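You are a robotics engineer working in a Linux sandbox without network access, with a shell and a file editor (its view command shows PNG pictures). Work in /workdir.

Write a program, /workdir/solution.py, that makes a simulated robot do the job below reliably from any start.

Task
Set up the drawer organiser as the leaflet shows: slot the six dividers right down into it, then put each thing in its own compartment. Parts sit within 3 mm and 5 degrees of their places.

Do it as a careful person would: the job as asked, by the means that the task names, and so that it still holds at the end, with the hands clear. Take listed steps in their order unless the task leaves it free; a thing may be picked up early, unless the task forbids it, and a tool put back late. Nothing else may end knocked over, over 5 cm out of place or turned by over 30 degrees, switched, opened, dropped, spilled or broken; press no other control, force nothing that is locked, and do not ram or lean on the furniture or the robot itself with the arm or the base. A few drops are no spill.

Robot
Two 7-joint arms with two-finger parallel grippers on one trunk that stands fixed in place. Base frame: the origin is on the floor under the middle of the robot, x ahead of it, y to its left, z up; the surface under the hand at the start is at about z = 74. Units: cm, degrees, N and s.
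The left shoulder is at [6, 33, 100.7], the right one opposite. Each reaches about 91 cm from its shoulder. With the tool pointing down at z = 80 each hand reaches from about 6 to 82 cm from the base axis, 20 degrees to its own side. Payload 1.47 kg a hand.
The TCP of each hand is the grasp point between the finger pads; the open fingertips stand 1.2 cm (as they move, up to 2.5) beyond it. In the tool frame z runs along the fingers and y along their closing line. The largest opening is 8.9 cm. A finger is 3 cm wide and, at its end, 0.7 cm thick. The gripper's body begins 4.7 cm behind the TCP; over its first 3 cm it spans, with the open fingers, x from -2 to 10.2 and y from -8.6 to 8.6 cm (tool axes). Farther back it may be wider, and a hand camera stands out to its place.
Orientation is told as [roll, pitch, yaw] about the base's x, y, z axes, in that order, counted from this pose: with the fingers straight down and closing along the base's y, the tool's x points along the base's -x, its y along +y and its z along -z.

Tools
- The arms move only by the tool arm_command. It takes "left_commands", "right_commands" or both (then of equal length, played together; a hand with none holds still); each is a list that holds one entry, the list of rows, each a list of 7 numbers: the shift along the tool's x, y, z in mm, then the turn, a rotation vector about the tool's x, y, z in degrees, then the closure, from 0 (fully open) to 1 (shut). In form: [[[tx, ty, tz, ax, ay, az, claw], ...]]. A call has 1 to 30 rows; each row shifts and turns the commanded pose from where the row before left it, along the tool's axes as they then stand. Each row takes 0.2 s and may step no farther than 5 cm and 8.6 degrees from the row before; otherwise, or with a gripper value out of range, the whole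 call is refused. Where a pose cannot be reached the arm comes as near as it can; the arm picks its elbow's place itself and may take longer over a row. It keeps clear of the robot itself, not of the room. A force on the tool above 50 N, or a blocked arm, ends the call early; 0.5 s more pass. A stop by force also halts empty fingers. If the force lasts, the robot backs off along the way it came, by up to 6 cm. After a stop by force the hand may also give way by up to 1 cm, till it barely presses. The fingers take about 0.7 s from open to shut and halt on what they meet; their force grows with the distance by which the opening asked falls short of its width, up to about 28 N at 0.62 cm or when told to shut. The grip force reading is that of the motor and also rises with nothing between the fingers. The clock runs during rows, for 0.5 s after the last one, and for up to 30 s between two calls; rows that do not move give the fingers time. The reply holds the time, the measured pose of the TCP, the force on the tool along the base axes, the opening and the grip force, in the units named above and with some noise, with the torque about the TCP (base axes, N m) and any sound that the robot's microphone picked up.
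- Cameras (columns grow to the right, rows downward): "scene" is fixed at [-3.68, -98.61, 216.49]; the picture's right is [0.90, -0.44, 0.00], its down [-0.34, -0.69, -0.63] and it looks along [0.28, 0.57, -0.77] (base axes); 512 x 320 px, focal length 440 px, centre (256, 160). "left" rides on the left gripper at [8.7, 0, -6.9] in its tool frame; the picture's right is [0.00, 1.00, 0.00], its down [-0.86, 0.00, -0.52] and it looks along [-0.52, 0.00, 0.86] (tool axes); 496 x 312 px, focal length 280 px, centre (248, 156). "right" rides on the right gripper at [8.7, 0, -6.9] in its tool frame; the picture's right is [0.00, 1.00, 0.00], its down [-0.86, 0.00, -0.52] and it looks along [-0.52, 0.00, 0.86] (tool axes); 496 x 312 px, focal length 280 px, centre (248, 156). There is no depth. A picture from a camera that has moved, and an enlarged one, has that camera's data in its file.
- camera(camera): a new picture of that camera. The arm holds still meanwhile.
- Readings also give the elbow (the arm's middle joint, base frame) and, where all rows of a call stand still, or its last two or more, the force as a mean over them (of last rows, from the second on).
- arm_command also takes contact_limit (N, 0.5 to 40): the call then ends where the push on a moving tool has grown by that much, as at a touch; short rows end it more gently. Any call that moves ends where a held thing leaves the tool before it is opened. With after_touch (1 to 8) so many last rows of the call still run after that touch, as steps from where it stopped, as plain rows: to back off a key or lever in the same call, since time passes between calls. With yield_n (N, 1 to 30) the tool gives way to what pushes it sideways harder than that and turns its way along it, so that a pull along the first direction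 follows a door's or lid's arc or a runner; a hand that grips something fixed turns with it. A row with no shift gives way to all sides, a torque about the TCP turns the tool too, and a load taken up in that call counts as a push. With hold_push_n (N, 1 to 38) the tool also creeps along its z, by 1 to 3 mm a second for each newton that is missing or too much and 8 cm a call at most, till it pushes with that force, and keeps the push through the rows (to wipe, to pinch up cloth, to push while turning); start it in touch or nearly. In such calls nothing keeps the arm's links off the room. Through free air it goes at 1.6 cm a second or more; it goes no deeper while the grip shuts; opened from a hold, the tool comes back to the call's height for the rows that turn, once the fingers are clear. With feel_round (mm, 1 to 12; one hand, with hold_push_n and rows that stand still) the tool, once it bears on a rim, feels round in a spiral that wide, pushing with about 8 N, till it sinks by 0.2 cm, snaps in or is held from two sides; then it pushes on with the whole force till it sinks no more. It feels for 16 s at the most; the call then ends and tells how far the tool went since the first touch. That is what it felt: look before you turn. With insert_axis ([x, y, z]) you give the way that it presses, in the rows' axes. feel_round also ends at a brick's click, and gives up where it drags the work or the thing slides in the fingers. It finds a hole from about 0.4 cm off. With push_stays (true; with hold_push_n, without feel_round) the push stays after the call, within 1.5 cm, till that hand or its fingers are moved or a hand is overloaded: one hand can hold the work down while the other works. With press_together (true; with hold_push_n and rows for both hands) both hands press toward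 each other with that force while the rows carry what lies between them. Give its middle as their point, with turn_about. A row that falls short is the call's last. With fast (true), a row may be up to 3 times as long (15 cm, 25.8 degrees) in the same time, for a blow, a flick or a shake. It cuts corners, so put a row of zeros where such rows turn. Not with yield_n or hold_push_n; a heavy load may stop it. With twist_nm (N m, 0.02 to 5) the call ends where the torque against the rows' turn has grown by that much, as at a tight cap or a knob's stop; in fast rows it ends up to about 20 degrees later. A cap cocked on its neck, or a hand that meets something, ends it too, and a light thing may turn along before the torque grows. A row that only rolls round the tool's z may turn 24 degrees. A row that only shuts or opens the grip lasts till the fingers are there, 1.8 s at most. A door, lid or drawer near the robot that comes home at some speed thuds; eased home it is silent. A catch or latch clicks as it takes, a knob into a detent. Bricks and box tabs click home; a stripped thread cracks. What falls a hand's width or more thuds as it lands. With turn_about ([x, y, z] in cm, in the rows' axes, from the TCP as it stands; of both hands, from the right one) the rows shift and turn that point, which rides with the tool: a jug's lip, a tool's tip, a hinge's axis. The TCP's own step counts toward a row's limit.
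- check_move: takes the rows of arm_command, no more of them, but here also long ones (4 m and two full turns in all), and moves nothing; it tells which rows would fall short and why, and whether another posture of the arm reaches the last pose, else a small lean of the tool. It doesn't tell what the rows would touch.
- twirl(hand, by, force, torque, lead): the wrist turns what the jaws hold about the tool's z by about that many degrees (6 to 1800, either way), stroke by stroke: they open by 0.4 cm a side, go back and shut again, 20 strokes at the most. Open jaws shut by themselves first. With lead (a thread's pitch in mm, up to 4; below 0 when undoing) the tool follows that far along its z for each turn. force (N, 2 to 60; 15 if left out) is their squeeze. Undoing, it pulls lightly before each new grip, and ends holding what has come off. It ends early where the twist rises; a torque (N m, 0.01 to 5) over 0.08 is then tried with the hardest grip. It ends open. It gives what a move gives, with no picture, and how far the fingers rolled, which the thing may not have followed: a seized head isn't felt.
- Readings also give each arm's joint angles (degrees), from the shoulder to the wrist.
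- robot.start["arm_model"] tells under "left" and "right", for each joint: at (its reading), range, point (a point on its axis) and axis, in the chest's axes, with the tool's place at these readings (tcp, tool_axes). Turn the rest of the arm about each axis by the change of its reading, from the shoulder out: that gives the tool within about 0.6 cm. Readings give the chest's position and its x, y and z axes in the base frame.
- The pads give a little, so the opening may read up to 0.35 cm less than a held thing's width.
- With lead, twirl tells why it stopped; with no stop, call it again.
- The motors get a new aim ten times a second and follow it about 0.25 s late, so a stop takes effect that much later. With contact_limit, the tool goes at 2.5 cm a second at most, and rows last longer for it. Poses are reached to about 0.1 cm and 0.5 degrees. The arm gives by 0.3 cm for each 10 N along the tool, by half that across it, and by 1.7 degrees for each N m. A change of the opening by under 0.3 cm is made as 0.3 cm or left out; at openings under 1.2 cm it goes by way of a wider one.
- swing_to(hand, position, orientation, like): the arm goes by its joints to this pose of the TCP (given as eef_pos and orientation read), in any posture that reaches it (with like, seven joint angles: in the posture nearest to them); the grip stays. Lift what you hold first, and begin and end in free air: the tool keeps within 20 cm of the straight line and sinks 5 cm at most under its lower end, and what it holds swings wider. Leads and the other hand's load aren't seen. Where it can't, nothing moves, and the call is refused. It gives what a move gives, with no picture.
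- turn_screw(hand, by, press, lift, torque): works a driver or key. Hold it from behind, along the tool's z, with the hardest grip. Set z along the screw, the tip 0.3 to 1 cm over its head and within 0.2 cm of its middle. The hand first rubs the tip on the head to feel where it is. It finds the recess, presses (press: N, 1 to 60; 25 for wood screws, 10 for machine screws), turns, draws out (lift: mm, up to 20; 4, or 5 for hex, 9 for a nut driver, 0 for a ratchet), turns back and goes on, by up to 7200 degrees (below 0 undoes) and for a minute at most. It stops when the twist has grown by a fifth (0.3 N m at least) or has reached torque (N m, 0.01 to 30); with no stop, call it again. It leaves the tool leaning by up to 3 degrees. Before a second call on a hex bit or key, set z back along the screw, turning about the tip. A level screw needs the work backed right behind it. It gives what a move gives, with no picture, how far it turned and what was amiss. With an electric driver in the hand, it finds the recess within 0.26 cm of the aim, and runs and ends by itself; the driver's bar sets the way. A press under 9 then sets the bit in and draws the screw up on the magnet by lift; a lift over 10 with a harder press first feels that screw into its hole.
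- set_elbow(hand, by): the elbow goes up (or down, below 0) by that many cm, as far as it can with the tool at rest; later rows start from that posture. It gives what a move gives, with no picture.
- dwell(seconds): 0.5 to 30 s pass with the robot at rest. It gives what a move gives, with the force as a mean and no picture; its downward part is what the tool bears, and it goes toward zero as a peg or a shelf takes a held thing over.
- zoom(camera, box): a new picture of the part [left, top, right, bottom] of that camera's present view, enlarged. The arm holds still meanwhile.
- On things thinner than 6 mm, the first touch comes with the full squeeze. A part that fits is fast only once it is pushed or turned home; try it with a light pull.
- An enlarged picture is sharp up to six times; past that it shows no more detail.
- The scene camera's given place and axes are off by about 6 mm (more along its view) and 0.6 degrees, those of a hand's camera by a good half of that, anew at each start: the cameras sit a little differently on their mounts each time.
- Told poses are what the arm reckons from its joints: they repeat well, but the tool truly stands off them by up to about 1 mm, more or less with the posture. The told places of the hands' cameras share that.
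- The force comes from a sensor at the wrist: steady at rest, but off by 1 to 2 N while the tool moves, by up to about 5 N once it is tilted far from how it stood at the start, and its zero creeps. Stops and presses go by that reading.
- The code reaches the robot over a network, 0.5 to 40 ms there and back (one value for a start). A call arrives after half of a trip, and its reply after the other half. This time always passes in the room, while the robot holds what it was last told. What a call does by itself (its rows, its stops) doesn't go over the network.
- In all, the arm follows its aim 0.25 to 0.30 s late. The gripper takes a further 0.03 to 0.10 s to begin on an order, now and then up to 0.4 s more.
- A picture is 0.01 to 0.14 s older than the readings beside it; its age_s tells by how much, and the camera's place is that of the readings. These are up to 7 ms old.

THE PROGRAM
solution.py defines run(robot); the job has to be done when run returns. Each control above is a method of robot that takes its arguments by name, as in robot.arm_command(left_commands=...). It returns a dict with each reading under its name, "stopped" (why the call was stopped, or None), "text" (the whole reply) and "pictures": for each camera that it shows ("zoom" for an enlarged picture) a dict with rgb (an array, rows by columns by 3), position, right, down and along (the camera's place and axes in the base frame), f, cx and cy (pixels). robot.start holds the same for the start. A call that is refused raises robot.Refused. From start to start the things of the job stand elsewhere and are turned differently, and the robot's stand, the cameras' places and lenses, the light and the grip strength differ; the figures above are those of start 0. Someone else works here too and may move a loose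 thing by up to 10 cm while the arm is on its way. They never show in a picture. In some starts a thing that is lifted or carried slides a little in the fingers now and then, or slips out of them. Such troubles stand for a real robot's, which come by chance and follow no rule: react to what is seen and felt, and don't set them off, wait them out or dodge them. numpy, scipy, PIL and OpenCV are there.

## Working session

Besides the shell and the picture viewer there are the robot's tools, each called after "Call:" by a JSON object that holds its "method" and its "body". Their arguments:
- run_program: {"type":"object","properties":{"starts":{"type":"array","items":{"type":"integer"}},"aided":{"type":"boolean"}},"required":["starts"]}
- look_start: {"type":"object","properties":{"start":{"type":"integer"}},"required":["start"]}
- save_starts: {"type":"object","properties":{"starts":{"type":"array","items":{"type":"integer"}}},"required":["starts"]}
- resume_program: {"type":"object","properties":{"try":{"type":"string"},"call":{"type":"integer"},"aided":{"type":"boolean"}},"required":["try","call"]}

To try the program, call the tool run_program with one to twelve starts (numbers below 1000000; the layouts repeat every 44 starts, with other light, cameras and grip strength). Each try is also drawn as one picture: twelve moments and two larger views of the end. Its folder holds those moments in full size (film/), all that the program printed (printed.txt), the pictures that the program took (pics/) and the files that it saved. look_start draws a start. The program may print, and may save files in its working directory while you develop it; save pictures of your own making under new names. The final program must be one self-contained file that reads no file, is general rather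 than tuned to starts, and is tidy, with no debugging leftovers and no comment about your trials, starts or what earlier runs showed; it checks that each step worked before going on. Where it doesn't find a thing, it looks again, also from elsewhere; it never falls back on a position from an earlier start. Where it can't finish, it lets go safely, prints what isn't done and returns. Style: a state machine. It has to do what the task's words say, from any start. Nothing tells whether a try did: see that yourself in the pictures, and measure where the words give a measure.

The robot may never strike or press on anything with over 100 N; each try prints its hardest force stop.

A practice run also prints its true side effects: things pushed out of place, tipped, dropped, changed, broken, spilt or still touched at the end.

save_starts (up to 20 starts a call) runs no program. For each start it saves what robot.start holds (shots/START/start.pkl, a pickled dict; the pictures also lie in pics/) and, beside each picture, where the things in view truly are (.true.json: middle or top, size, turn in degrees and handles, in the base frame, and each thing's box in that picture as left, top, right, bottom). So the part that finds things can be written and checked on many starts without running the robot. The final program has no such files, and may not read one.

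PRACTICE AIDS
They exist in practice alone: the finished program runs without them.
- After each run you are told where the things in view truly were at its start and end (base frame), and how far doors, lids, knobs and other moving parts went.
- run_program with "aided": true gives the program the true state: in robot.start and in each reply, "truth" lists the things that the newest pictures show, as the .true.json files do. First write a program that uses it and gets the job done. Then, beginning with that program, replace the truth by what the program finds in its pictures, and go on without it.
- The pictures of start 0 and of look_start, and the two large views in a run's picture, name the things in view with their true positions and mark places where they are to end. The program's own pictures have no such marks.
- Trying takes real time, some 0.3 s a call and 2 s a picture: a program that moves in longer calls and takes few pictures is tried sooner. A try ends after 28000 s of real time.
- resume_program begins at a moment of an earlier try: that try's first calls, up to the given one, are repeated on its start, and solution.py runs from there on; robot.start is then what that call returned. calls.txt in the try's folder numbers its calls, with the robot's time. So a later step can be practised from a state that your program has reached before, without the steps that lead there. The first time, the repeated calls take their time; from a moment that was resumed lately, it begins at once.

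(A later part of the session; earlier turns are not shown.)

Call:
{"method": "run_program", "body": {"starts": [236,198,242,181,272,283,291,279], "aided": true}}

```text
start 236: the program ran to its end; ended at 1395 s after 734 calls; force stops 0; side effects: none; picture: runs/033_start236/film.png
truly, at the start (base frame, cm): drawer organiser middle [44.6, 7.8, 75.8], turned -91.0 degrees; long divider middle [49.2, 44.4, 76.0], turned 1.0 degrees; long divider middle [49.3, 41.2, 76.0], turned 1.0 degrees; cross divider middle [49.4, 38.0, 76.0], turned 1.0 degrees; cross divider middle [49.5, 34.8, 76.0], turned 1.0 degrees; cross divider middle [49.5, 31.6, 76.0], turned 1.0 degrees; short divider middle [49.6, 28.4, 76.0], turned 1.0 degrees; memo cube middle [50.8, -24.8, 76.5], turned 57.0 degrees; staple box middle [63.0, -6.7, 76.1], turned -87.0 degrees; paper clip tub middle [40.8, -37.7, 76.4], turned -128.0 degrees; hole punch middle [57.8, -16.2, 76.6], turned 0.0 degrees; address stamp middle [48.8, -32.9, 77.3], turned 14.0 degrees; correction fluid bottle middle [63.0, 0.3, 77.7], turned -90.0 degrees; battery carton middle [39.0, -26.0, 77.0], turned -102.0 degrees; paste pot middle [61.0, 15.6, 77.0], turned -164.0 degrees; block rubber middle [56.9, -34.9, 75.4], turned 54.0 degrees
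truly, at the end (base frame, cm): drawer organiser middle [44.5, 7.8, 75.8], turned -90.0 degrees; long divider middle [41.9, 7.8, 75.9], turned -90.0 degrees; long divider middle [47.1, 7.8, 75.9], turned -90.0 degrees; cross divider middle [44.6, 15.8, 75.9], turned 0.0 degrees; cross divider middle [44.5, 11.0, 75.9], turned 0.0 degrees; cross divider middle [44.5, 4.6, 75.9], turned 0.0 degrees; short divider middle [47.5, -0.2, 75.9], turned 0.0 degrees; memo cube middle [38.6, 19.1, 76.6], turned 90.0 degrees; staple box middle [38.5, 13.5, 76.2], turned -90.0 degrees; paper clip tub middle [38.4, 7.9, 76.5], turned -112.0 degrees; hole punch middle [38.4, -1.0, 76.7], turned 90.0 degrees; address stamp middle [44.6, 19.1, 77.4], turned 89.0 degrees; correction fluid bottle middle [44.4, 13.4, 77.8], turned -90.0 degrees; battery carton middle [44.5, 7.8, 77.1], turned -91.0 degrees; paste pot middle [44.5, 2.2, 77.1], turned -165.0 degrees; washi tape roll middle [50.6, 19.0, 76.0], turned -76.0 degrees
Check: the long divider is not in its slots
Pick: the cross divider is not where it was
Check: the organiser is not where it was
Place: the organiser is not where it was
All parts are in their places.

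start 198: the program ran to its end; ended at 1408 s after 733 calls; force stops 0; side effects: none; picture: runs/033_start198/film.png
truly, at the start (base frame, cm): drawer organiser middle [55.0, -1.4, 75.8], turned -87.0 degrees; long divider middle [59.5, 34.3, 76.0], turned 2.0 degrees; long divider middle [59.7, 31.1, 76.0], turned 2.0 degrees; cross divider middle [59.8, 27.9, 76.0], turned 2.0 degrees; cross divider middle [59.9, 24.7, 76.0], turned 2.0 degrees; cross divider middle [60.0, 21.5, 76.0], turned 2.0 degrees; short divider middle [60.1, 18.3, 76.0], turned 2.0 degrees; memo cube middle [58.3, -34.4, 76.5], turned 81.0 degrees; staple box middle [73.0, -16.7, 76.1], turned -87.0 degrees; paper clip tub middle [49.3, -45.2, 76.4], turned -90.0 degrees; hole punch middle [67.8, -26.2, 76.6], turned 0.0 degrees; address stamp middle [59.0, -45.2, 77.3], turned -70.0 degrees; correction fluid bottle middle [73.0, -9.7, 77.7], turned -90.0 degrees; battery carton middle [49.0, -36.0, 77.0], turned -102.0 degrees; paste pot middle [75.9, 4.9, 77.0], turned -130.0 degrees; block rubber middle [68.8, -44.8, 75.4], turned -115.0 degrees
truly, at the end (base frame, cm): drawer organiser middle [55.0, -1.4, 75.8], turned -87.0 degrees; long divider middle [52.4, -1.6, 75.9], turned -88.0 degrees; long divider middle [57.6, -1.3, 75.9], turned -87.0 degrees; cross divider middle [55.1, -4.6, 75.9], turned 2.0 degrees; cross divider middle [54.7, 6.5, 75.9], turned 2.0 degrees; cross divider middle [54.9, 1.7, 75.9], turned 3.0 degrees; short divider middle [58.4, -9.3, 75.9], turned 3.0 degrees; memo cube middle [48.5, 9.3, 76.6], turned 92.0 degrees; staple box middle [48.8, 3.9, 76.2], turned -86.0 degrees; paper clip tub middle [49.1, -1.7, 76.5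], turned -73.0 degrees; hole punch middle [49.4, -10.6, 76.7], turned 93.0 degrees; address stamp middle [54.6, 9.7, 77.4], turned -86.0 degrees; correction fluid bottle middle [54.8, 4.1, 77.8], turned -88.0 degrees; battery carton middle [55.0, -1.5, 77.1], turned -87.0 degrees; paste pot middle [55.3, -7.1, 77.1], turned -127.0 degrees; block rubber middle [55.5, -12.7, 75.5], turned -88.0 degrees
Slot: the organiser is not where it was
Place: the organiser is not where it was
Check: the organiser is not where it was
Place: the memo cube is not to be seen in the fingers
All parts are in their places.

start 242: the program ran to its end; ended at 1873 s after 935 calls; force stops 0; side effects: none; picture: runs/033_start242/film.png
truly, at the start (base frame, cm): drawer organiser middle [55.0, -1.4, 75.8], turned -87.0 degrees; long divider middle [59.5, 34.3, 76.0], turned 2.0 degrees; long divider middle [59.7, 31.1, 76.0], turned 2.0 degrees; cross divider middle [59.8, 27.9, 76.0], turned 2.0 degrees; cross divider middle [59.9, 24.7, 76.0], turned 2.0 degrees; cross divider middle [60.0, 21.5, 76.0], turned 2.0 degrees; short divider middle [60.1, 18.3, 76.0], turned 2.0 degrees; memo cube middle [58.3, -34.4, 76.5], turned 81.0 degrees; staple box middle [73.0, -16.7, 76.1], turned -87.0 degrees; paper clip tub middle [49.3, -45.2, 76.4], turned -90.0 degrees; hole punch middle [67.8, -26.2, 76.6], turned 0.0 degrees; address stamp middle [59.0, -45.2, 77.3], turned -70.0 degrees; correction fluid bottle middle [73.0, -9.7, 77.7], turned -90.0 degrees; battery carton middle [49.0, -36.0, 77.0], turned -102.0 degrees; paste pot middle [75.9, 4.9, 77.0], turned -130.0 degrees; block rubber middle [68.8, -44.8, 75.4], turned -115.0 degrees
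truly, at the end (base frame, cm): drawer organiser middle [55.0, -1.5, 75.8], turned -88.0 degrees; long divider middle [52.4, -1.6, 75.9], turned -88.0 degrees; long divider middle [57.6, -1.4, 75.9], turned -88.0 degrees; cross divider middle [54.9, 1.7, 75.9], turned 2.0 degrees; cross divider middle [54.7, 6.5, 75.9], turned 2.0 degrees; cross divider middle [55.1, -4.6, 75.9], turned 2.0 degrees; short divider middle [58.4, -9.4, 75.9], turned 2.0 degrees; memo cube middle [48.5, 9.5, 76.6], turned 92.0 degrees; staple box middle [48.9, 3.9, 76.2], turned -88.0 degrees; paper clip tub middle [49.1, -1.8, 76.5], turned -12.0 degrees; hole punch middle [49.3, -10.6, 76.7], turned 92.0 degrees; address stamp middle [54.5, 9.7, 77.4], turned -88.0 degrees; correction fluid bottle middle [54.8, 4.2, 77.8], turned 117.0 degrees; battery carton middle [55.0, -1.5, 77.1], turned -88.0 degrees; paste pot middle [55.2, -7.0, 77.1], turned -48.0 degrees; block rubber middle [55.6, -12.7, 75.5], turned -88.0 degrees
Pick: the cross divider is not where it was
Check: the organiser is not where it was
Pick: the stamp tin is not where it was
Check: the organiser is not where it was
Decide: there is no way to grip the paste pot
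Decide: there is no way to grip the paste pot
Place: the organiser is not where it was
Place: the organiser is not where it was
Place: the right hand was stopped: stopped in row 5 (right hand): the held thing left the tool; the commanded pose is now the measured one
Pick: the right hand was stopped: stopped in row 7 (right hand): the held thing left the tool; the commanded pose is now the measured one
Inspect: the organiser is not where it was
Recover: the organiser is not to be seen
All parts are in their places.

start 181: the program ran to its end; ended at 1368 s after 705 calls; force stops 0; side effects: none; picture: runs/033_start181/film.png
truly, at the start (base frame, cm): drawer organiser middle [47.3, 13.1, 75.8], turned -88.0 degrees; long divider middle [54.5, 48.5, 76.0], turned 0.0 degrees; long divider middle [54.5, 45.3, 76.0], turned 0.0 degrees; cross divider middle [54.5, 42.1, 76.0], turned 0.0 degrees; cross divider middle [54.5, 38.9, 76.0], turned 0.0 degrees; cross divider middle [54.5, 35.7, 76.0], turned 0.0 degrees; short divider middle [54.5, 32.5, 76.0], turned 0.0 degrees; memo cube middle [55.5, -21.5, 76.5], turned 129.0 degrees; staple box middle [68.0, -1.7, 76.1], turned -87.0 degrees; paper clip tub middle [44.3, -30.2, 76.4], turned -90.0 degrees; hole punch middle [62.8, -11.2, 76.6], turned 0.0 degrees; address stamp middle [54.0, -30.2, 77.3], turned -70.0 degrees; correction fluid bottle middle [68.0, 5.3, 77.7], turned -90.0 degrees; battery carton middle [44.0, -21.0, 77.0], turned -102.0 degrees; paste pot middle [68.0, 19.3, 77.0], turned -90.0 degrees; block rubber middle [63.8, -29.8, 75.4], turned -115.0 degrees
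truly, at the end (base frame, cm): drawer organiser middle [47.3, 13.1, 75.8], turned -88.0 degrees; long divider middle [44.7, 13.0, 75.9], turned -88.0 degrees; long divider middle [49.9, 13.2, 75.9], turned -88.0 degrees; cross divider middle [47.0, 21.1, 75.9], turned 2.0 degrees; cross divider middle [47.2, 16.3, 75.9], turned 2.0 degrees; cross divider middle [47.4, 9.9, 75.9], turned 2.0 degrees; short divider middle [50.6, 5.2, 75.9], turned 2.0 degrees; staple box middle [41.1, 18.6, 76.2], turned -87.0 degrees; paper clip tub middle [41.2, 12.9, 76.5], turned -88.0 degrees; hole punch middle [41.5, 4.2, 76.7], turned 92.0 degrees; address stamp middle [46.8, 24.4, 77.4], turned -88.0 degrees; correction fluid bottle middle [47.0, 18.7, 77.8], turned -89.0 degrees; battery carton middle [47.3, 13.1, 77.1], turned -87.0 degrees; paste pot middle [47.4, 7.5, 77.1], turned -104.0 degrees; block rubber middle [47.6, 1.9, 75.5], turned -88.0 degrees; washi tape roll middle [52.8, 24.5, 76.0], turned -58.0 degrees
Slot: the organiser is not where it was
Slot: the organiser is not where it was
Place: the twine spool is not to be seen in the fingers
Pick: the hole punch is not where it was
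All parts are in their places.

start 272: the program ran to its end; ended at 1549 s after 796 calls; force stops 0; side effects: none; picture: runs/033_start272/film.png
truly, at the start (base frame, cm): drawer organiser middle [54.9, 13.3, 75.8], turned -91.0 degrees; long divider middle [59.5, 48.5, 76.0], turned 0.0 degrees; long divider middle [59.5, 45.3, 76.0], turned 0.0 degrees; cross divider middle [59.5, 42.1, 76.0], turned 0.0 degrees; cross divider middle [59.5, 38.9, 76.0], turned 0.0 degrees; cross divider middle [59.5, 35.7, 76.0], turned 0.0 degrees; short divider middle [59.5, 32.5, 76.0], turned 0.0 degrees; memo cube middle [54.5, -20.6, 76.5], turned 154.0 degrees; staple box middle [73.0, -1.7, 76.1], turned -87.0 degrees; paper clip tub middle [46.5, -30.7, 76.4], turned -90.0 degrees; hole punch middle [65.0, -11.7, 76.6], turned 0.0 degrees; address stamp middle [56.2, -30.7, 77.3], turned -70.0 degrees; correction fluid bottle middle [73.0, 5.3, 77.7], turned -90.0 degrees; battery carton middle [46.2, -21.5, 77.0], turned -102.0 degrees; paste pot middle [73.0, 19.3, 77.0], turned -90.0 degrees; block rubber middle [66.0, -30.3, 75.4], turned -115.0 degrees
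truly, at the end (base frame, cm): drawer organiser middle [55.1, 13.2, 75.8], turned -91.0 degrees; long divider middle [52.5, 13.2, 75.9], turned -91.0 degrees; long divider middle [57.6, 13.1, 75.9], turned -91.0 degrees; cross divider middle [55.2, 21.2, 75.9], turned -2.0 degrees; cross divider middle [55.0, 10.0, 75.9], turned -1.0 degrees; cross divider middle [55.2, 16.4, 75.9], turned -1.0 degrees; short divider middle [57.9, 5.1, 75.9], turned -1.0 degrees; memo cube middle [49.3, 24.5, 76.6], turned 178.0 degrees; staple box middle [49.2, 18.9, 76.2], turned -91.0 degrees; paper clip tub middle [49.0, 13.2, 76.5], turned -91.0 degrees; hole punch middle [48.7, 4.5, 76.7], turned 88.0 degrees; address stamp middle [55.3, 24.4, 77.4], turned -91.0 degrees; correction fluid bottle middle [55.1, 18.8, 77.8], turned -93.0 degrees; battery carton middle [55.1, 13.1, 77.1], turned -91.0 degrees; paste pot middle [54.8, 7.5, 77.1], turned -91.0 degrees; block rubber middle [54.8, 2.0, 75.5], turned -92.0 degrees
Find: the long divider is not where it was
Find: the long divider is not where it was
Check: the long divider is not in its slots
Pick: the cross divider is not where it was
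Check: the cross divider is not in its slots
Pick: the twine spool is not where it was
Place: the organiser is not where it was
Check: the staple box is not in its compartment
Inspect: the organiser is not where it was
All parts are in their places.

start 283: the program ran to its end; ended at 1451 s after 736 calls; force stops 0; side effects: none; picture: runs/033_start283/film.png
truly, at the start (base frame, cm): drawer organiser middle [40.0, 14.0, 75.8], turned -92.0 degrees; long divider middle [44.5, 48.5, 76.0], turned 0.0 degrees; long divider middle [44.5, 45.3, 76.0], turned 0.0 degrees; cross divider middle [44.5, 42.1, 76.0], turned 0.0 degrees; cross divider middle [44.5, 38.9, 76.0], turned 0.0 degrees; cross divider middle [44.5, 35.7, 76.0], turned 0.0 degrees; short divider middle [44.5, 32.5, 76.0], turned 0.0 degrees; memo cube middle [41.1, -18.5, 76.5], turned 7.0 degrees; staple box middle [58.0, -1.7, 76.1], turned -87.0 degrees; paper clip tub middle [32.0, -28.3, 76.4], turned -98.0 degrees; hole punch middle [52.8, -11.2, 76.6], turned 0.0 degrees; address stamp middle [41.5, -30.6, 77.3], turned 8.0 degrees; correction fluid bottle middle [58.0, 5.3, 77.7], turned -90.0 degrees; battery carton middle [34.0, -21.0, 77.0], turned -102.0 degrees; paste pot middle [58.0, 19.3, 77.0], turned -90.0 degrees; block rubber middle [47.6, -29.5, 75.4], turned -85.0 degrees
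truly, at the end (base frame, cm): drawer organiser middle [40.0, 13.8, 75.8], turned -92.0 degrees; long divider middle [37.4, 13.9, 75.9], turned -92.0 degrees; long divider middle [42.6, 13.7, 75.9], turned -92.0 degrees; cross divider middle [40.3, 21.8, 75.9], turned -2.0 degrees; cross divider middle [39.8, 10.6, 75.9], turned -2.0 degrees; cross divider middle [40.1, 17.0, 75.9], turned -2.0 degrees; short divider middle [42.8, 5.8, 75.9], turned -2.0 degrees; memo cube middle [34.3, 25.2, 76.6], turned -1.0 degrees; staple box middle [34.2, 19.6, 76.2], turned -91.0 degrees; paper clip tub middle [33.9, 14.0, 76.5], turned -101.0 degrees; hole punch middle [33.6, 5.2, 76.7], turned 88.0 degrees; address stamp middle [40.3, 25.1, 77.4], turned 88.0 degrees; correction fluid bottle middle [40.1, 19.6, 77.8], turned -93.0 degrees; battery carton middle [40.0, 13.9, 77.1], turned -92.0 degrees; paste pot middle [39.8, 8.2, 77.1], turned -93.0 degrees; block rubber middle [39.6, 2.6, 75.5], turned -92.0 degrees
Slot: the organiser is not where it was
Slot: the organiser is not where it was
Pick: the washi tape roll is not where it was
Place: the organiser is not where it was
Pick: the rubber band tub is not where it was
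All parts are in their places.

start 291: the program ran to its end; ended at 1688 s after 852 calls; force stops 0; side effects: none; picture: runs/033_start291/film.png
truly, at the start (base frame, cm): drawer organiser middle [49.9, -3.2, 75.8], turned -92.0 degrees; long divider middle [54.5, 33.5, 76.0], turned 0.0 degrees; long divider middle [54.5, 30.3, 76.0], turned 0.0 degrees; cross divider middle [54.5, 27.1, 76.0], turned 0.0 degrees; cross divider middle [54.5, 23.9, 76.0], turned 0.0 degrees; cross divider middle [54.5, 20.7, 76.0], turned 0.0 degrees; short divider middle [54.5, 17.5, 76.0], turned 0.0 degrees; memo cube middle [53.4, -36.9, 76.5], turned -81.0 degrees; staple box middle [68.0, -16.7, 76.1], turned -87.0 degrees; paper clip tub middle [44.0, -46.2, 76.4], turned -90.0 degrees; hole punch middle [62.4, -27.1, 76.6], turned 0.0 degrees; address stamp middle [53.7, -46.1, 77.3], turned -70.0 degrees; correction fluid bottle middle [70.7, -8.8, 77.7], turned 137.0 degrees; battery carton middle [43.7, -37.0, 77.0], turned -102.0 degrees; paste pot middle [68.0, 4.3, 77.0], turned -90.0 degrees; block rubber middle [63.5, -45.7, 75.4], turned -115.0 degrees
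truly, at the end (base frame, cm): drawer organiser middle [49.9, -3.2, 75.8], turned -92.0 degrees; long divider middle [47.3, -3.1, 75.9], turned -92.0 degrees; long divider middle [52.5, -3.2, 75.9], turned -92.0 degrees; cross divider middle [50.1, 4.8, 75.9], turned -2.0 degrees; cross divider middle [50.0, 0.0, 75.9], turned -2.0 degrees; cross divider middle [49.9, -6.4, 75.9], turned -2.0 degrees; short divider middle [52.8, -11.2, 75.9], turned -2.0 degrees; memo cube middle [44.3, 8.2, 76.6], turned -92.0 degrees; staple box middle [44.1, 2.6, 76.2], turned -93.0 degrees; paper clip tub middle [44.0, -2.9, 76.5], turned -18.0 degrees; hole punch middle [43.6, -11.8, 76.7], turned 88.0 degrees; address stamp middle [50.2, 8.0, 77.4], turned -92.0 degrees; correction fluid bottle middle [50.0, 2.4, 77.8], turned 136.0 degrees; battery carton middle [49.9, -3.1, 77.1], turned -91.0 degrees; paste pot middle [49.8, -8.8, 77.1], turned -93.0 degrees; block rubber middle [49.5, -14.3, 75.5], turned -92.0 degrees
Pick: the cross divider is not where it was
Slot: the cross divider is not to be seen in the fingers
Slot: the organiser is not where it was
Slot: the cross divider is not to be seen in the fingers
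Check: the cross divider is not in its slots
Find: the short divider is not where it was
Check: the organiser is not where it was
Pick: the washi tape roll is not where it was
Pick: the twine spool is not where it was
Check: the battery carton is not in its compartment
All parts are in their places.

start 279: the program ran to its end; ended at 1470 s after 750 calls; force stops 0; side effects: none; picture: runs/033_start279/film.png
truly, at the start (base frame, cm): drawer organiser middle [51.6, 6.0, 75.8], turned -90.0 degrees; long divider middle [59.6, 44.1, 76.0], turned -2.0 degrees; long divider middle [59.5, 40.9, 76.0], turned -2.0 degrees; cross divider middle [59.4, 37.7, 76.0], turned -2.0 degrees; cross divider middle [59.2, 34.5, 76.0], turned -2.0 degrees; cross divider middle [59.1, 31.3, 76.0], turned -2.0 degrees; short divider middle [59.0, 28.1, 76.0], turned -2.0 degrees; memo cube middle [59.9, -27.2, 76.5], turned -102.0 degrees; staple box middle [73.0, -6.7, 76.1], turned -87.0 degrees; paper clip tub middle [47.9, -32.4, 76.4], turned -132.0 degrees; hole punch middle [67.8, -16.2, 76.6], turned 0.0 degrees; address stamp middle [60.1, -35.9, 77.3], turned -22.0 degrees; correction fluid bottle middle [73.0, 0.3, 77.7], turned -90.0 degrees; battery carton middle [49.2, -23.8, 77.0], turned -135.0 degrees; paste pot middle [75.2, 15.0, 77.0], turned -75.0 degrees; block rubber middle [68.8, -34.8, 75.4], turned -115.0 degrees
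truly, at the end (base frame, cm): drawer organiser middle [51.7, 6.0, 75.8], turned -90.0 degrees; long divider middle [54.3, 6.0, 75.9], turned -90.0 degrees; long divider middle [49.1, 6.0, 75.9], turned -90.0 degrees; cross divider middle [51.7, 9.2, 75.9], turned 0.0 degrees; cross divider middle [51.6, 2.8, 75.9], turned 0.0 degrees; cross divider middle [51.7, 14.0, 75.9], turned 0.0 degrees; short divider middle [54.6, -2.0, 75.9], turned -1.0 degrees; memo cube middle [45.7, 17.3, 76.6], turned -90.0 degrees; staple box middle [45.7, 11.7, 76.2], turned -90.0 degrees; paper clip tub middle [45.6, 5.9, 76.5], turned -132.0 degrees; hole punch middle [45.6, -2.8, 76.7], turned 90.0 degrees; address stamp middle [51.7, 17.3, 77.4], turned 90.0 degrees; correction fluid bottle middle [51.6, 11.7, 77.8], turned -91.0 degrees; battery carton middle [51.7, 6.0, 77.1], turned -91.0 degrees; paste pot middle [51.6, 0.4, 77.1], turned -91.0 degrees; block rubber middle [51.5, -5.2, 75.5], turned -90.0 degrees
Check: the long divider is not in its slots
Slot: the organiser is not where it was
Check: the organiser is not where it was
Check: the cross divider is not in its slots
Check: the cross divider is not in its slots
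Check: the block rubber is not in its compartment
Pick: the paste pot is not where it was
Pick: the paste pot is not where it was
All parts are in their places.
```

```bash
cd /workdir && OMP_NUM_THREADS=1 python score.py 033; grep -n "TROUBLE\|FALSE" runs/033_start242/log.txt | cut -c1-150; awk '/== FIND paste pot/{f=1} f' runs/033_start242/log.txt | grep -v "settled\|swung\| at \[" | head -150 | cut -c1-220
```

```text
033_start181 wall 1391 mean 0.8 max 2.2 nudges 0 blocked 0 troubles 4 ['rubber band tub 2.2mm 0deg z-0.0 t0', 'address stamp 1.8mm 0deg z0.0 t0', 'memo cube 1.8mm 1deg z-0.0 t0']
033_start198 wall 1401 mean 1.0 max 2.3 nudges 3 blocked 0 troubles 4 ['memo cube 2.3mm -0deg z-0.0 t0']
033_start236 wall 1343 mean 0.5 max 1.5 nudges 0 blocked 1 troubles 4 []
033_start242 wall 1869 mean 0.7 max 1.5 nudges 1 blocked 2 troubles 12 ['paste pot 1.0mm 0deg z-0.0 t180']
033_start272 wall 1480 mean 0.9 max 2.4 nudges 2 blocked 1 troubles 9 ['paste pot 2.2mm 0deg z-0.0 t0', 'hole punch 2.4mm -1deg z0.0 t0']
033_start279 wall 1450 mean 0.8 max 1.7 nudges 2 blocked 0 troubles 8 []
033_start283 wall 1393 mean 0.7 max 2.2 nudges 1 blocked 0 troubles 5 ['correction fluid bottle 2.2mm 0deg z-0.0 t0']
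033_start291 wall 1730 mean 0.7 max 1.5 nudges 3 blocked 0 troubles 10 []
129:c129 f136 FALSE ALARM in aim
130:c129 f136 TROUBLE the cross divider is not where it was
199:c202 f175 FALSE ALARM in check
261:c267 f212 FALSE ALARM in side_view
262:c267 f212 TROUBLE the organiser is not where it was
310:c305 f234 TROUBLE the stamp tin is not where it was
509:c480 f367 FALSE ALARM in track_box
510:c480 f367 TROUBLE the organiser is not where it was
527:c495 f379 TROUBLE there is no way to grip the paste pot
546:c513 f392 TROUBLE there is no way to grip the paste pot
591:c556 f417 FALSE ALARM in track_box
592:c556 f417 TROUBLE the organiser is not where it was
648:c612 f455 FALSE ALARM in track_box
649:c612 f455 TROUBLE the organiser is not where it was
681:c650 f473 TROUBLE the right hand was stopped: stopped in row 5 (right hand): the held thing left the tool; the commanded pose is now the measured 
815:c787 f561 TROUBLE the right hand was stopped: stopped in row 7 (right hand): the held thing left the tool; the commanded pose is now the measured 
914:c891 f656 FALSE ALARM in inspect
949:c920 f689 FALSE ALARM in track_box
950:c920 f689 TROUBLE the organiser is not where it was
956:c925 f692 FALSE ALARM in track_box
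963:c931 f695 TROUBLE the organiser is not to be seen
c457 f353 == FIND paste pot 846.80 wall 853
c457 f353 == DECIDE paste pot 846.80 wall 853
c457 f353 plan left  0.72 w 3.60 5.40 hold <-0.44 0.25 6.07|0.0 12.0 150.00> pick [75.42 5.22 80.47 150.00 12.00 0.00] place [54.73 -6.83 80.57 152.63 12.00 0.00]
c457 f353 == PICK paste pot 846.80 wall 853
c463 f354 above paste pot high fit(<75.87 5.00 74.40|0.0 0.0 0.00> s0.66 n153) [0.01 0.03 0.00] TRUE-[0.03 -0.10 0.00] yaw 0 tilt 0
c465 f355 above paste pot low fit(<75.86 5.00 74.40|0.0 0.0 0.00> s0.66 n178) [-0.01 -0.00 0.00] TRUE-[0.04 -0.10 0.00] yaw 0 tilt 0
c467 f355 gripped 3.52 3.60 27.30 [-0.40 -0.40 0.30]
c468 f355 == PLACE paste pot 868.20 wall 870
c470 f358    track <-0.00 0.06 0.00|0.0 0.0 -0.34> 0.96 551
c470 f361    slide 0.26 0.79 TRUE-[0.02 -0.00 -0.05] yaw 0 tilt 0
c470 f361    release 0.10
c474 f364    slide 0.05 0.70 TRUE-[0.05 -0.07 0.00] yaw 0 tilt 1
c474 f364    release 0.10
c477 f364 == CHECK paste pot 885.50 wall 886
c480 f367    track <-0.01 0.01 0.00|0.0 0.0 0.02> 0.93 625
c480 f367 FALSE ALARM in track_box
c480 f367 TROUBLE the organiser is not where it was
c480 f367 == RECOVER paste pot 889.00 wall 889
c482 f370    track <-0.02 -0.03 0.00|0.0 0.0 -0.02> 0.99 142
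c482 f370    box <54.94 -1.44 74.00|0.0 0.0 -87.73> 
c482 f370 == CHOOSE paste pot 891.50 wall 891
c482 f370 == FIND paste pot 891.50 wall 891
c495 f378    located [[2.28 0.75 0 [55.21 -7.13 77.09]] [0.98 0.52 178 [55.26 -7.12 81.19]] [0.88 0.37 17 [54.74 -6.75 77.16]]]
c495 f379 fallen paste pot fit(<55.19 -7.13 79.83|-180.0 -0.0 -35.59> s0.81 n237) tilt 180.00 TRUE-[0.01 0.03 -0.13] yaw 0 tilt 0
c495 f379 == DECIDE paste pot 916.80 wall 919
c495 f379 TROUBLE there is no way to grip the paste pot
c495 f379 == RECOVER paste pot 916.80 wall 938
c500 f382    track <0.02 0.01 0.00|0.0 0.0 0.01> 0.98 131
c500 f382    box <54.95 -1.46 74.00|0.0 0.0 -87.72> 
c500 f382 == CHOOSE paste pot 952.60 wall 958
c500 f382 == FIND paste pot 952.60 wall 958
c513 f391    located [[2.29 0.77 0 [55.20 -7.13 77.10]] [0.86 0.39 25 [55.96 -7.43 77.63]] [0.75 0.36 36 [55.48 -8.29 77.47]]]
c513 f392 fallen paste pot fit(<55.17 -7.13 79.82|-180.0 -0.0 29.67> s0.79 n238) tilt 180.00 TRUE-[0.03 0.03 -0.12] yaw 0 tilt 0
c513 f392 == DECIDE paste pot 978.00 wall 987
c513 f392 TROUBLE there is no way to grip the paste pot
c513 f392 == RECOVER paste pot 978.00 wall 1005
c518 f395    track <-0.03 0.01 0.00|0.0 0.0 -0.03> 0.98 135
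c518 f395    box <54.96 -1.43 74.00|0.0 0.0 -87.75> 
c518 f395 == CHOOSE paste pot 1012.30 wall 1023
c518 f395 == FIND battery carton 1012.30 wall 1023
c518 f395 == DECIDE battery carton 1012.30 wall 1023
c518 f395 plan right  0.26 w 3.00 4.80 hold <0.00 0.00 5.96|0.0 0.0 180.00> pick [49.05 -35.98 80.36 -101.86 0.00 0.00] place [54.96 -1.43 80.46 -87.75 0.00 0.00]
c518 f395 == PICK battery carton 1012.30 wall 1024
c523 f396 above battery carton high fit(<49.02 -35.96 74.40|0.0 0.0 78.17> s0.88 n234) [-0.03 0.03 0.00] TRUE-[-0.02 -0.04 0.00] yaw -0 tilt 0
c525 f397 above battery carton low fit(<49.01 -35.93 74.40|0.0 0.0 78.24> s0.82 n261) [-0.01 0.02 0.00] TRUE-[-0.01 -0.07 0.00] yaw -0 tilt 0
c527 f397 gripped 3.00 3.00 26.80 [-0.20 0.20 0.10]
c528 f397 == PLACE battery carton 1031.30 wall 1038
c530 f400    track <0.05 0.04 0.00|0.0 0.0 0.07> 0.89 296
c530 f403    slide 0.11 0.77 TRUE-[0.03 -0.09 -0.08] yaw -0 tilt 1
c530 f403    release 0.10
c533 f406    slide 0.05 0.84 TRUE-[0.07 -0.11 -0.04] yaw -0 tilt 0
c533 f406    release 0.10
c536 f406 == CHECK battery carton 1048.60 wall 1055
c539 f409    track <0.02 -0.01 0.00|0.0 0.0 0.15> 0.89 679
c539 f412 checked battery carton right  <0.03 -0.06 0.00|0.0 0.0 -0.30> off <0.03 -0.06 0.00|0.0 0.0 -0.30> [0.93] 214 TRUE-[0.07 0.02 0.00] yaw -0 tilt 0
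c539 f412 == CHOOSE battery carton 1052.30 wall 1059
c539 f412 == FIND address stamp 1052.30 wall 1059
c539 f412 == DECIDE address stamp 1052.30 wall 1059
c539 f412 plan right  0.19 w 2.60 4.40 hold <0.00 0.00 6.58|0.0 0.0 60.00> pick [59.07 -45.17 80.98 -189.45 0.00 0.00] place [54.50 9.70 81.08 -207.52 0.00 0.00]
c539 f412 == PICK address stamp 1052.30 wall 1060
c544 f413 above address stamp high fit(<59.03 -45.09 74.40|0.0 0.0 110.32> s0.70 n215) [-0.04 0.08 0.00] TRUE-[-0.03 -0.11 -0.00] yaw -0 tilt 0
c546 f414 above address stamp low fit(<59.01 -45.07 74.40|0.0 0.0 110.20> s0.74 n232) [-0.03 0.02 0.00] TRUE-[-0.01 -0.13 -0.00] yaw -0 tilt 0
c552 f414 gripped 2.56 2.60 24.20 [-0.20 0.30 0.10]
c553 f414 == PLACE address stamp 1075.70 wall 1076
c556 f417    track <-0.06 -0.00 0.00|0.0 0.0 -0.12> 0.93 322
c556 f417 FALSE ALARM in track_box
c556 f417 TROUBLE the organiser is not where it was
c556 f417 == RECOVER address stamp 1083.10 wall 1085
c559 f417 right STOPPED stopped in row 19 (right hand): the force on the tool changed by as much as was asked; the commanded pose now lies on the row's line, as far along as the tool got [59.06 -45.12 81.04 -190.10 0.10 
c566 f420    track <-0.05 -0.02 0.00|0.0 0.0 -0.19> 0.98 134
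c566 f420    box <54.96 -1.44 74.00|0.0 0.0 -87.72> 
c566 f420 == CHOOSE address stamp 1108.20 wall 1105
c566 f420 == FIND address stamp 1108.20 wall 1105
c580 f432    located [[4.22 0.87 0 [59.19 -45.20 77.36]] [0.82 0.30 24 [59.56 -44.52 77.49]] [0.79 0.28 21 [58.65 -44.56 77.43]]]
c580 f433 fallen address stamp fit(<59.19 -45.20 74.46|-0.0 0.0 -70.22> s0.88 n727) tilt 0.00 TRUE-[0.01 0.00 -0.06] yaw 0 tilt 0
c580 f433 == DECIDE address stamp 1135.20 wall 1141
c580 f433 plan right  0.19 w 2.60 4.40 hold <0.00 0.00 6.58|0.0 0.0 -60.00> pick [59.19 -45.20 81.04 -130.22 0.00 -0.00] place [54.51 9.75 81.08 -147.72 0.00 0.00]
c580 f433 == PICK address stamp 1135.20 wall 1141
c583 f434 above address stamp high fit(<59.20 -45.20 74.46|-0.0 0.0 -69.85> s0.65 n215) [0.01 0.00 0.00] TRUE-[0.00 0.00 -0.06] yaw -0 tilt 0
c585 f435 above address stamp low fit(<59.23 -45.20 74.46|-0.0 0.0 -69.88> s0.65 n233) [0.03 0.00 0.00] TRUE-[-0.03 -0.00 -0.06] yaw -0 tilt 0
c587 f435 gripped 2.56 2.60 22.60 [0.10 0.20 1.10]
c588 f435 == PLACE address stamp 1162.50 wall 1160
c591 f438    track <0.04 0.03 0.00|0.0 0.0 0.11> 0.91 457
c591 f441    slide 0.08 0.78 TRUE-[0.02 -0.05 -0.13] yaw -0 tilt 0
c591 f441    release 0.10
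c594 f444    slide 0.06 0.57 TRUE-[0.05 -0.03 -0.10] yaw -1 tilt 0
c594 f444    release 0.10
c597 f444 == CHECK address stamp 1182.00 wall 1179
c600 f447    track <-0.04 -0.02 0.00|0.0 0.0 -0.08> 0.85 468
c600 f450 checked address stamp right  <0.01 -0.02 0.00|0.0 0.0 -0.02> off <0.01 -0.02 -0.00|0.0 0.0 -0.02> [0.72] 207 TRUE-[-0.00 -0.03 0.00] yaw -0 tilt 0
c600 f450 == CHOOSE address stamp 1185.70 wall 1183
c600 f450 == FIND correction fluid bottle 1185.70 wall 1183
c600 f450 == DECIDE correction fluid bottle 1185.70 wall 1183
c600 f450 plan right  0.42 w 1.95 3.75 hold <-0.23 -0.13 7.28|0.0 6.0 -150.00> pick [72.77 -9.72 81.68 -150.00 6.00 0.00] place [54.53 4.01 81.78 -147.69 6.00 -0.00]
c600 f450 == PICK correction fluid bottle 1185.70 wall 1183
c605 f451 above correction fluid bottle high fit(<72.97 -9.64 74.40|0.0 0.0 0.00> s0.85 n97) [-0.02 -0.05 0.00] TRUE-[0.03 -0.06 0.00] yaw 0 tilt 0
c607 f452 above correction fluid bottle low fit(<72.98 -9.64 74.40|0.0 0.0 0.00> s0.86 n105) [0.01 0.00 0.00] TRUE-[0.02 -0.06 0.00] yaw 0 tilt 0
c609 f452 gripped 2.00 1.95 25.30 [-0.20 0.10 0.40]
c610 f452 == PLACE correction fluid bottle 1202.30 wall 1196
c612 f455    track <0.00 0.01 0.00|0.0 0.0 0.13> 0.92 557
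c612 f455 FALSE ALARM in track_box
c612 f455 TROUBLE the organiser is not where it was
c612 f455 == RECOVER correction fluid bottle 1206.70 wall 1200
c618 f455 right STOPPED stopped in row 19 (right hand): the force on the tool changed by as much as was asked; the commanded pose now lies on the row's line, as far along as the tool got [72.78 -9.73 81.73 -149.90 6.30 0
c625 f458    track <0.01 -0.00 0.00|0.0 0.0 -0.02> 0.98 138
c625 f458    box <54.98 -1.45 74.00|0.0 0.0 -87.70> 
c625 f458 == CHOOSE correction fluid bottle 1233.20 wall 1222
c625 f458 == FIND correction fluid bottle 1233.20 wall 1222
c641 f470    located [[2.93 0.80 0 [73.11 -9.63 77.73]] [0.83 0.35 40 [84.63 -12.31 79.53]] [0.82 0.31 6 [73.02 -9.79 79.58]]]
c641 f471 fallen correction fluid bottle fit(<73.10 -9.64 74.46|-0.0 -0.0 36.84> s0.77 n316) tilt 0.00 TRUE-[-0.00 -0.06 -0.06] yaw 0 tilt 0
c641 f471 == DECIDE correction fluid bottle 1262.50 wall 1251
c641 f471 plan right  0.42 w 1.95 3.75 hold <-0.25 0.07 7.28|0.0 6.0 165.00> pick [72.86 -9.73 81.74 -158.16 6.00 0.00] place [54.53 4.01 81.78 -147.70 6.00 0.00]
c641 f471 == PICK correction fluid bottle 1262.50 wall 1252
c644 f472 above correction fluid bottle high fit(<73.10 -9.64 74.46|-0.0 -0.0 36.84> s0.90 n98) [-0.01 -0.00 0.00] TRUE-[0.00 -0.06 -0.06] yaw 0 tilt 0
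c646 f473 above correction fluid bottle low fit(<73.14 -9.65 74.46|-0.0 -0.0 36.84> s0.86 n105) [0.04 -0.01 0.00] TRUE-[-0.04 -0.05 -0.06] yaw 0 tilt 0
c648 f473 gripped 2.04 1.95 27.20 [-0.10 0.20 0.00]
c649 f473 == PLACE correction fluid bottle 1289.00 wall 1268
c650 f473 right STOPPED stopped in row 5 (right hand): the held thing left the tool; the commanded pose is now the measured one [72.92 -9.65 89.01 -158.20 6.30 0.20] F [-0.20 0.30 0.00] M [-0.05 -0.06 0.00] w 0.92
c650 f473 TROUBLE the right hand was stopped: stopped in row 5 (right hand): the held thing left the tool; the commanded pose is now the measured one
c650 f473 == RECOVER correction fluid bottle 1290.30 wall 1269
c655 f476    track <0.00 -0.02 0.00|0.0 0.0 -0.03> 0.98 140
c655 f476    box <54.96 -1.45 74.00|0.0 0.0 -87.73> 
c655 f476 == CHOOSE correction fluid bottle 1300.20 wall 1276
c655 f476 == FIND correction fluid bottle 1300.20 wall 1276
c671 f488    located [[2.68 0.79 90 [70.07 -13.46 76.14]] [0.95 0.38 91 [69.67 -13.10 76.71]] [0.93 0.38 107 [70.05 -13.38 75.78]]]
c671 f489 fallen correction fluid bottle fit(<72.34 -11.07 76.12|133.6 90.0 0.00> s0.81 n345) tilt 90.00 TRUE-[-0.07 -0.04 -0.02] yaw 0 tilt 88
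c671 f489 == DECIDE correction fluid bottle 1329.70 wall 1309
c671 f489 plan right  1.06 w 3.20 4.00 hold <-1.95 0.00 0.50|0.0 -90.0 0.00> pick [72.00 -11.43 78.07 -133.58 0.00 0.00]
c671 f489 plan left  0.16 w 1.95 3.55 hold <0.00 0.00 7.29|0.0 0.0 0.00> pick [45.00 3.09 93.23 90.00 45.00 0.00] offer [45.00 -3.09 89.81 -270.00 -45.00 0.00] place [54.74 4.15 81.79 92.27 0.00 0.00]
c671 f489 == PICK correction fluid bottle 1329.70 wall 1310
c674 f490 above correction fluid bottle high fit(<72.33 -11.05 76.12|133.6 90.0 0.00> s0.84 n91) [-0.02 0.03 0.00] TRUE-[-0.05 -0.06 -0.02] yaw 0 tilt 88
c676 f491 above correction fluid bottle low fit(<72.34 -11.04 76.12|133.6 90.0 0.00> s0.77 n111) [0.02 0.01 0.00] TRUE-[-0.07 -0.07 -0.02] yaw 0 tilt 88
c678 f491 gripped 3.16 3.20 25.60 [0.10 0.00 0.40]
c679 f491 == HAND_OVER correction fluid bottle 1358.00 wall 1327
c685 f492 offered <0.49 0.00 1.97|0.0 -89.9 0.00> -> <0.34 -0.07 1.98|177.8 -87.2 -178.14> 0.77 72 TRUE-[0.02 0.02 -0.14] yaw 0 tilt 43
c687 f493 offered <0.34 -0.07 1.98|177.8 -87.2 -178.14> -> <0.34 -0.08 2.03|177.1 -86.5 -177.58> 0.71 90 TRUE-[0.02 0.01 -0.13] yaw 0 tilt 43
c691 f493 gripped 2.00 1.95 25.60 [-2.10 -0.10 -0.40]
c694 f493 == PLACE correction fluid bottle 1393.10 wall 1360
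c696 f496    track <-0.03 0.05 0.00|0.0 0.0 -0.01> 0.94 281
c696 f499    slide 0.12 0.71 TRUE-[0.02 0.05 -0.12] yaw 0 tilt 2
c696 f499    release 0.10
c700 f502    slide 0.09 0.40 TRUE-[-0.02 -0.02 -0.18] yaw 0 tilt 2
c700 f502    release 0.10
c703 f502 == CHECK correction fluid bottle 1408.70 wall 1375
c706 f505    track <0.05 -0.01 0.00|0.0 0.0 -0.03> 0.91 534
c706 f508 checked correction fluid bottle left  <-0.04 0.00 0.00|0.0 0.0 0.00> off <-0.04 0.00 0.00|0.0 0.0 -0.00> [0.74] 81 TRUE-[0.01 0.03 0.00] yaw 0 tilt 0
c706 f508 == CHOOSE correction fluid bottle 1412.20 wall 1377
c706 f508 == FIND staple box 1412.20 wall 1377
c706 f508 == DECIDE staple box 1412.20 wall 1377
c706 f508 plan right  0.90 w 3.60 5.40 hold <0.00 0.00 4.62|0.0 0.0 180.00> pick [72.98 -16.67 79.02 -176.57 0.00 0.00] place [48.79 3.90 79.12 -177.77 0.00 0.00]
```

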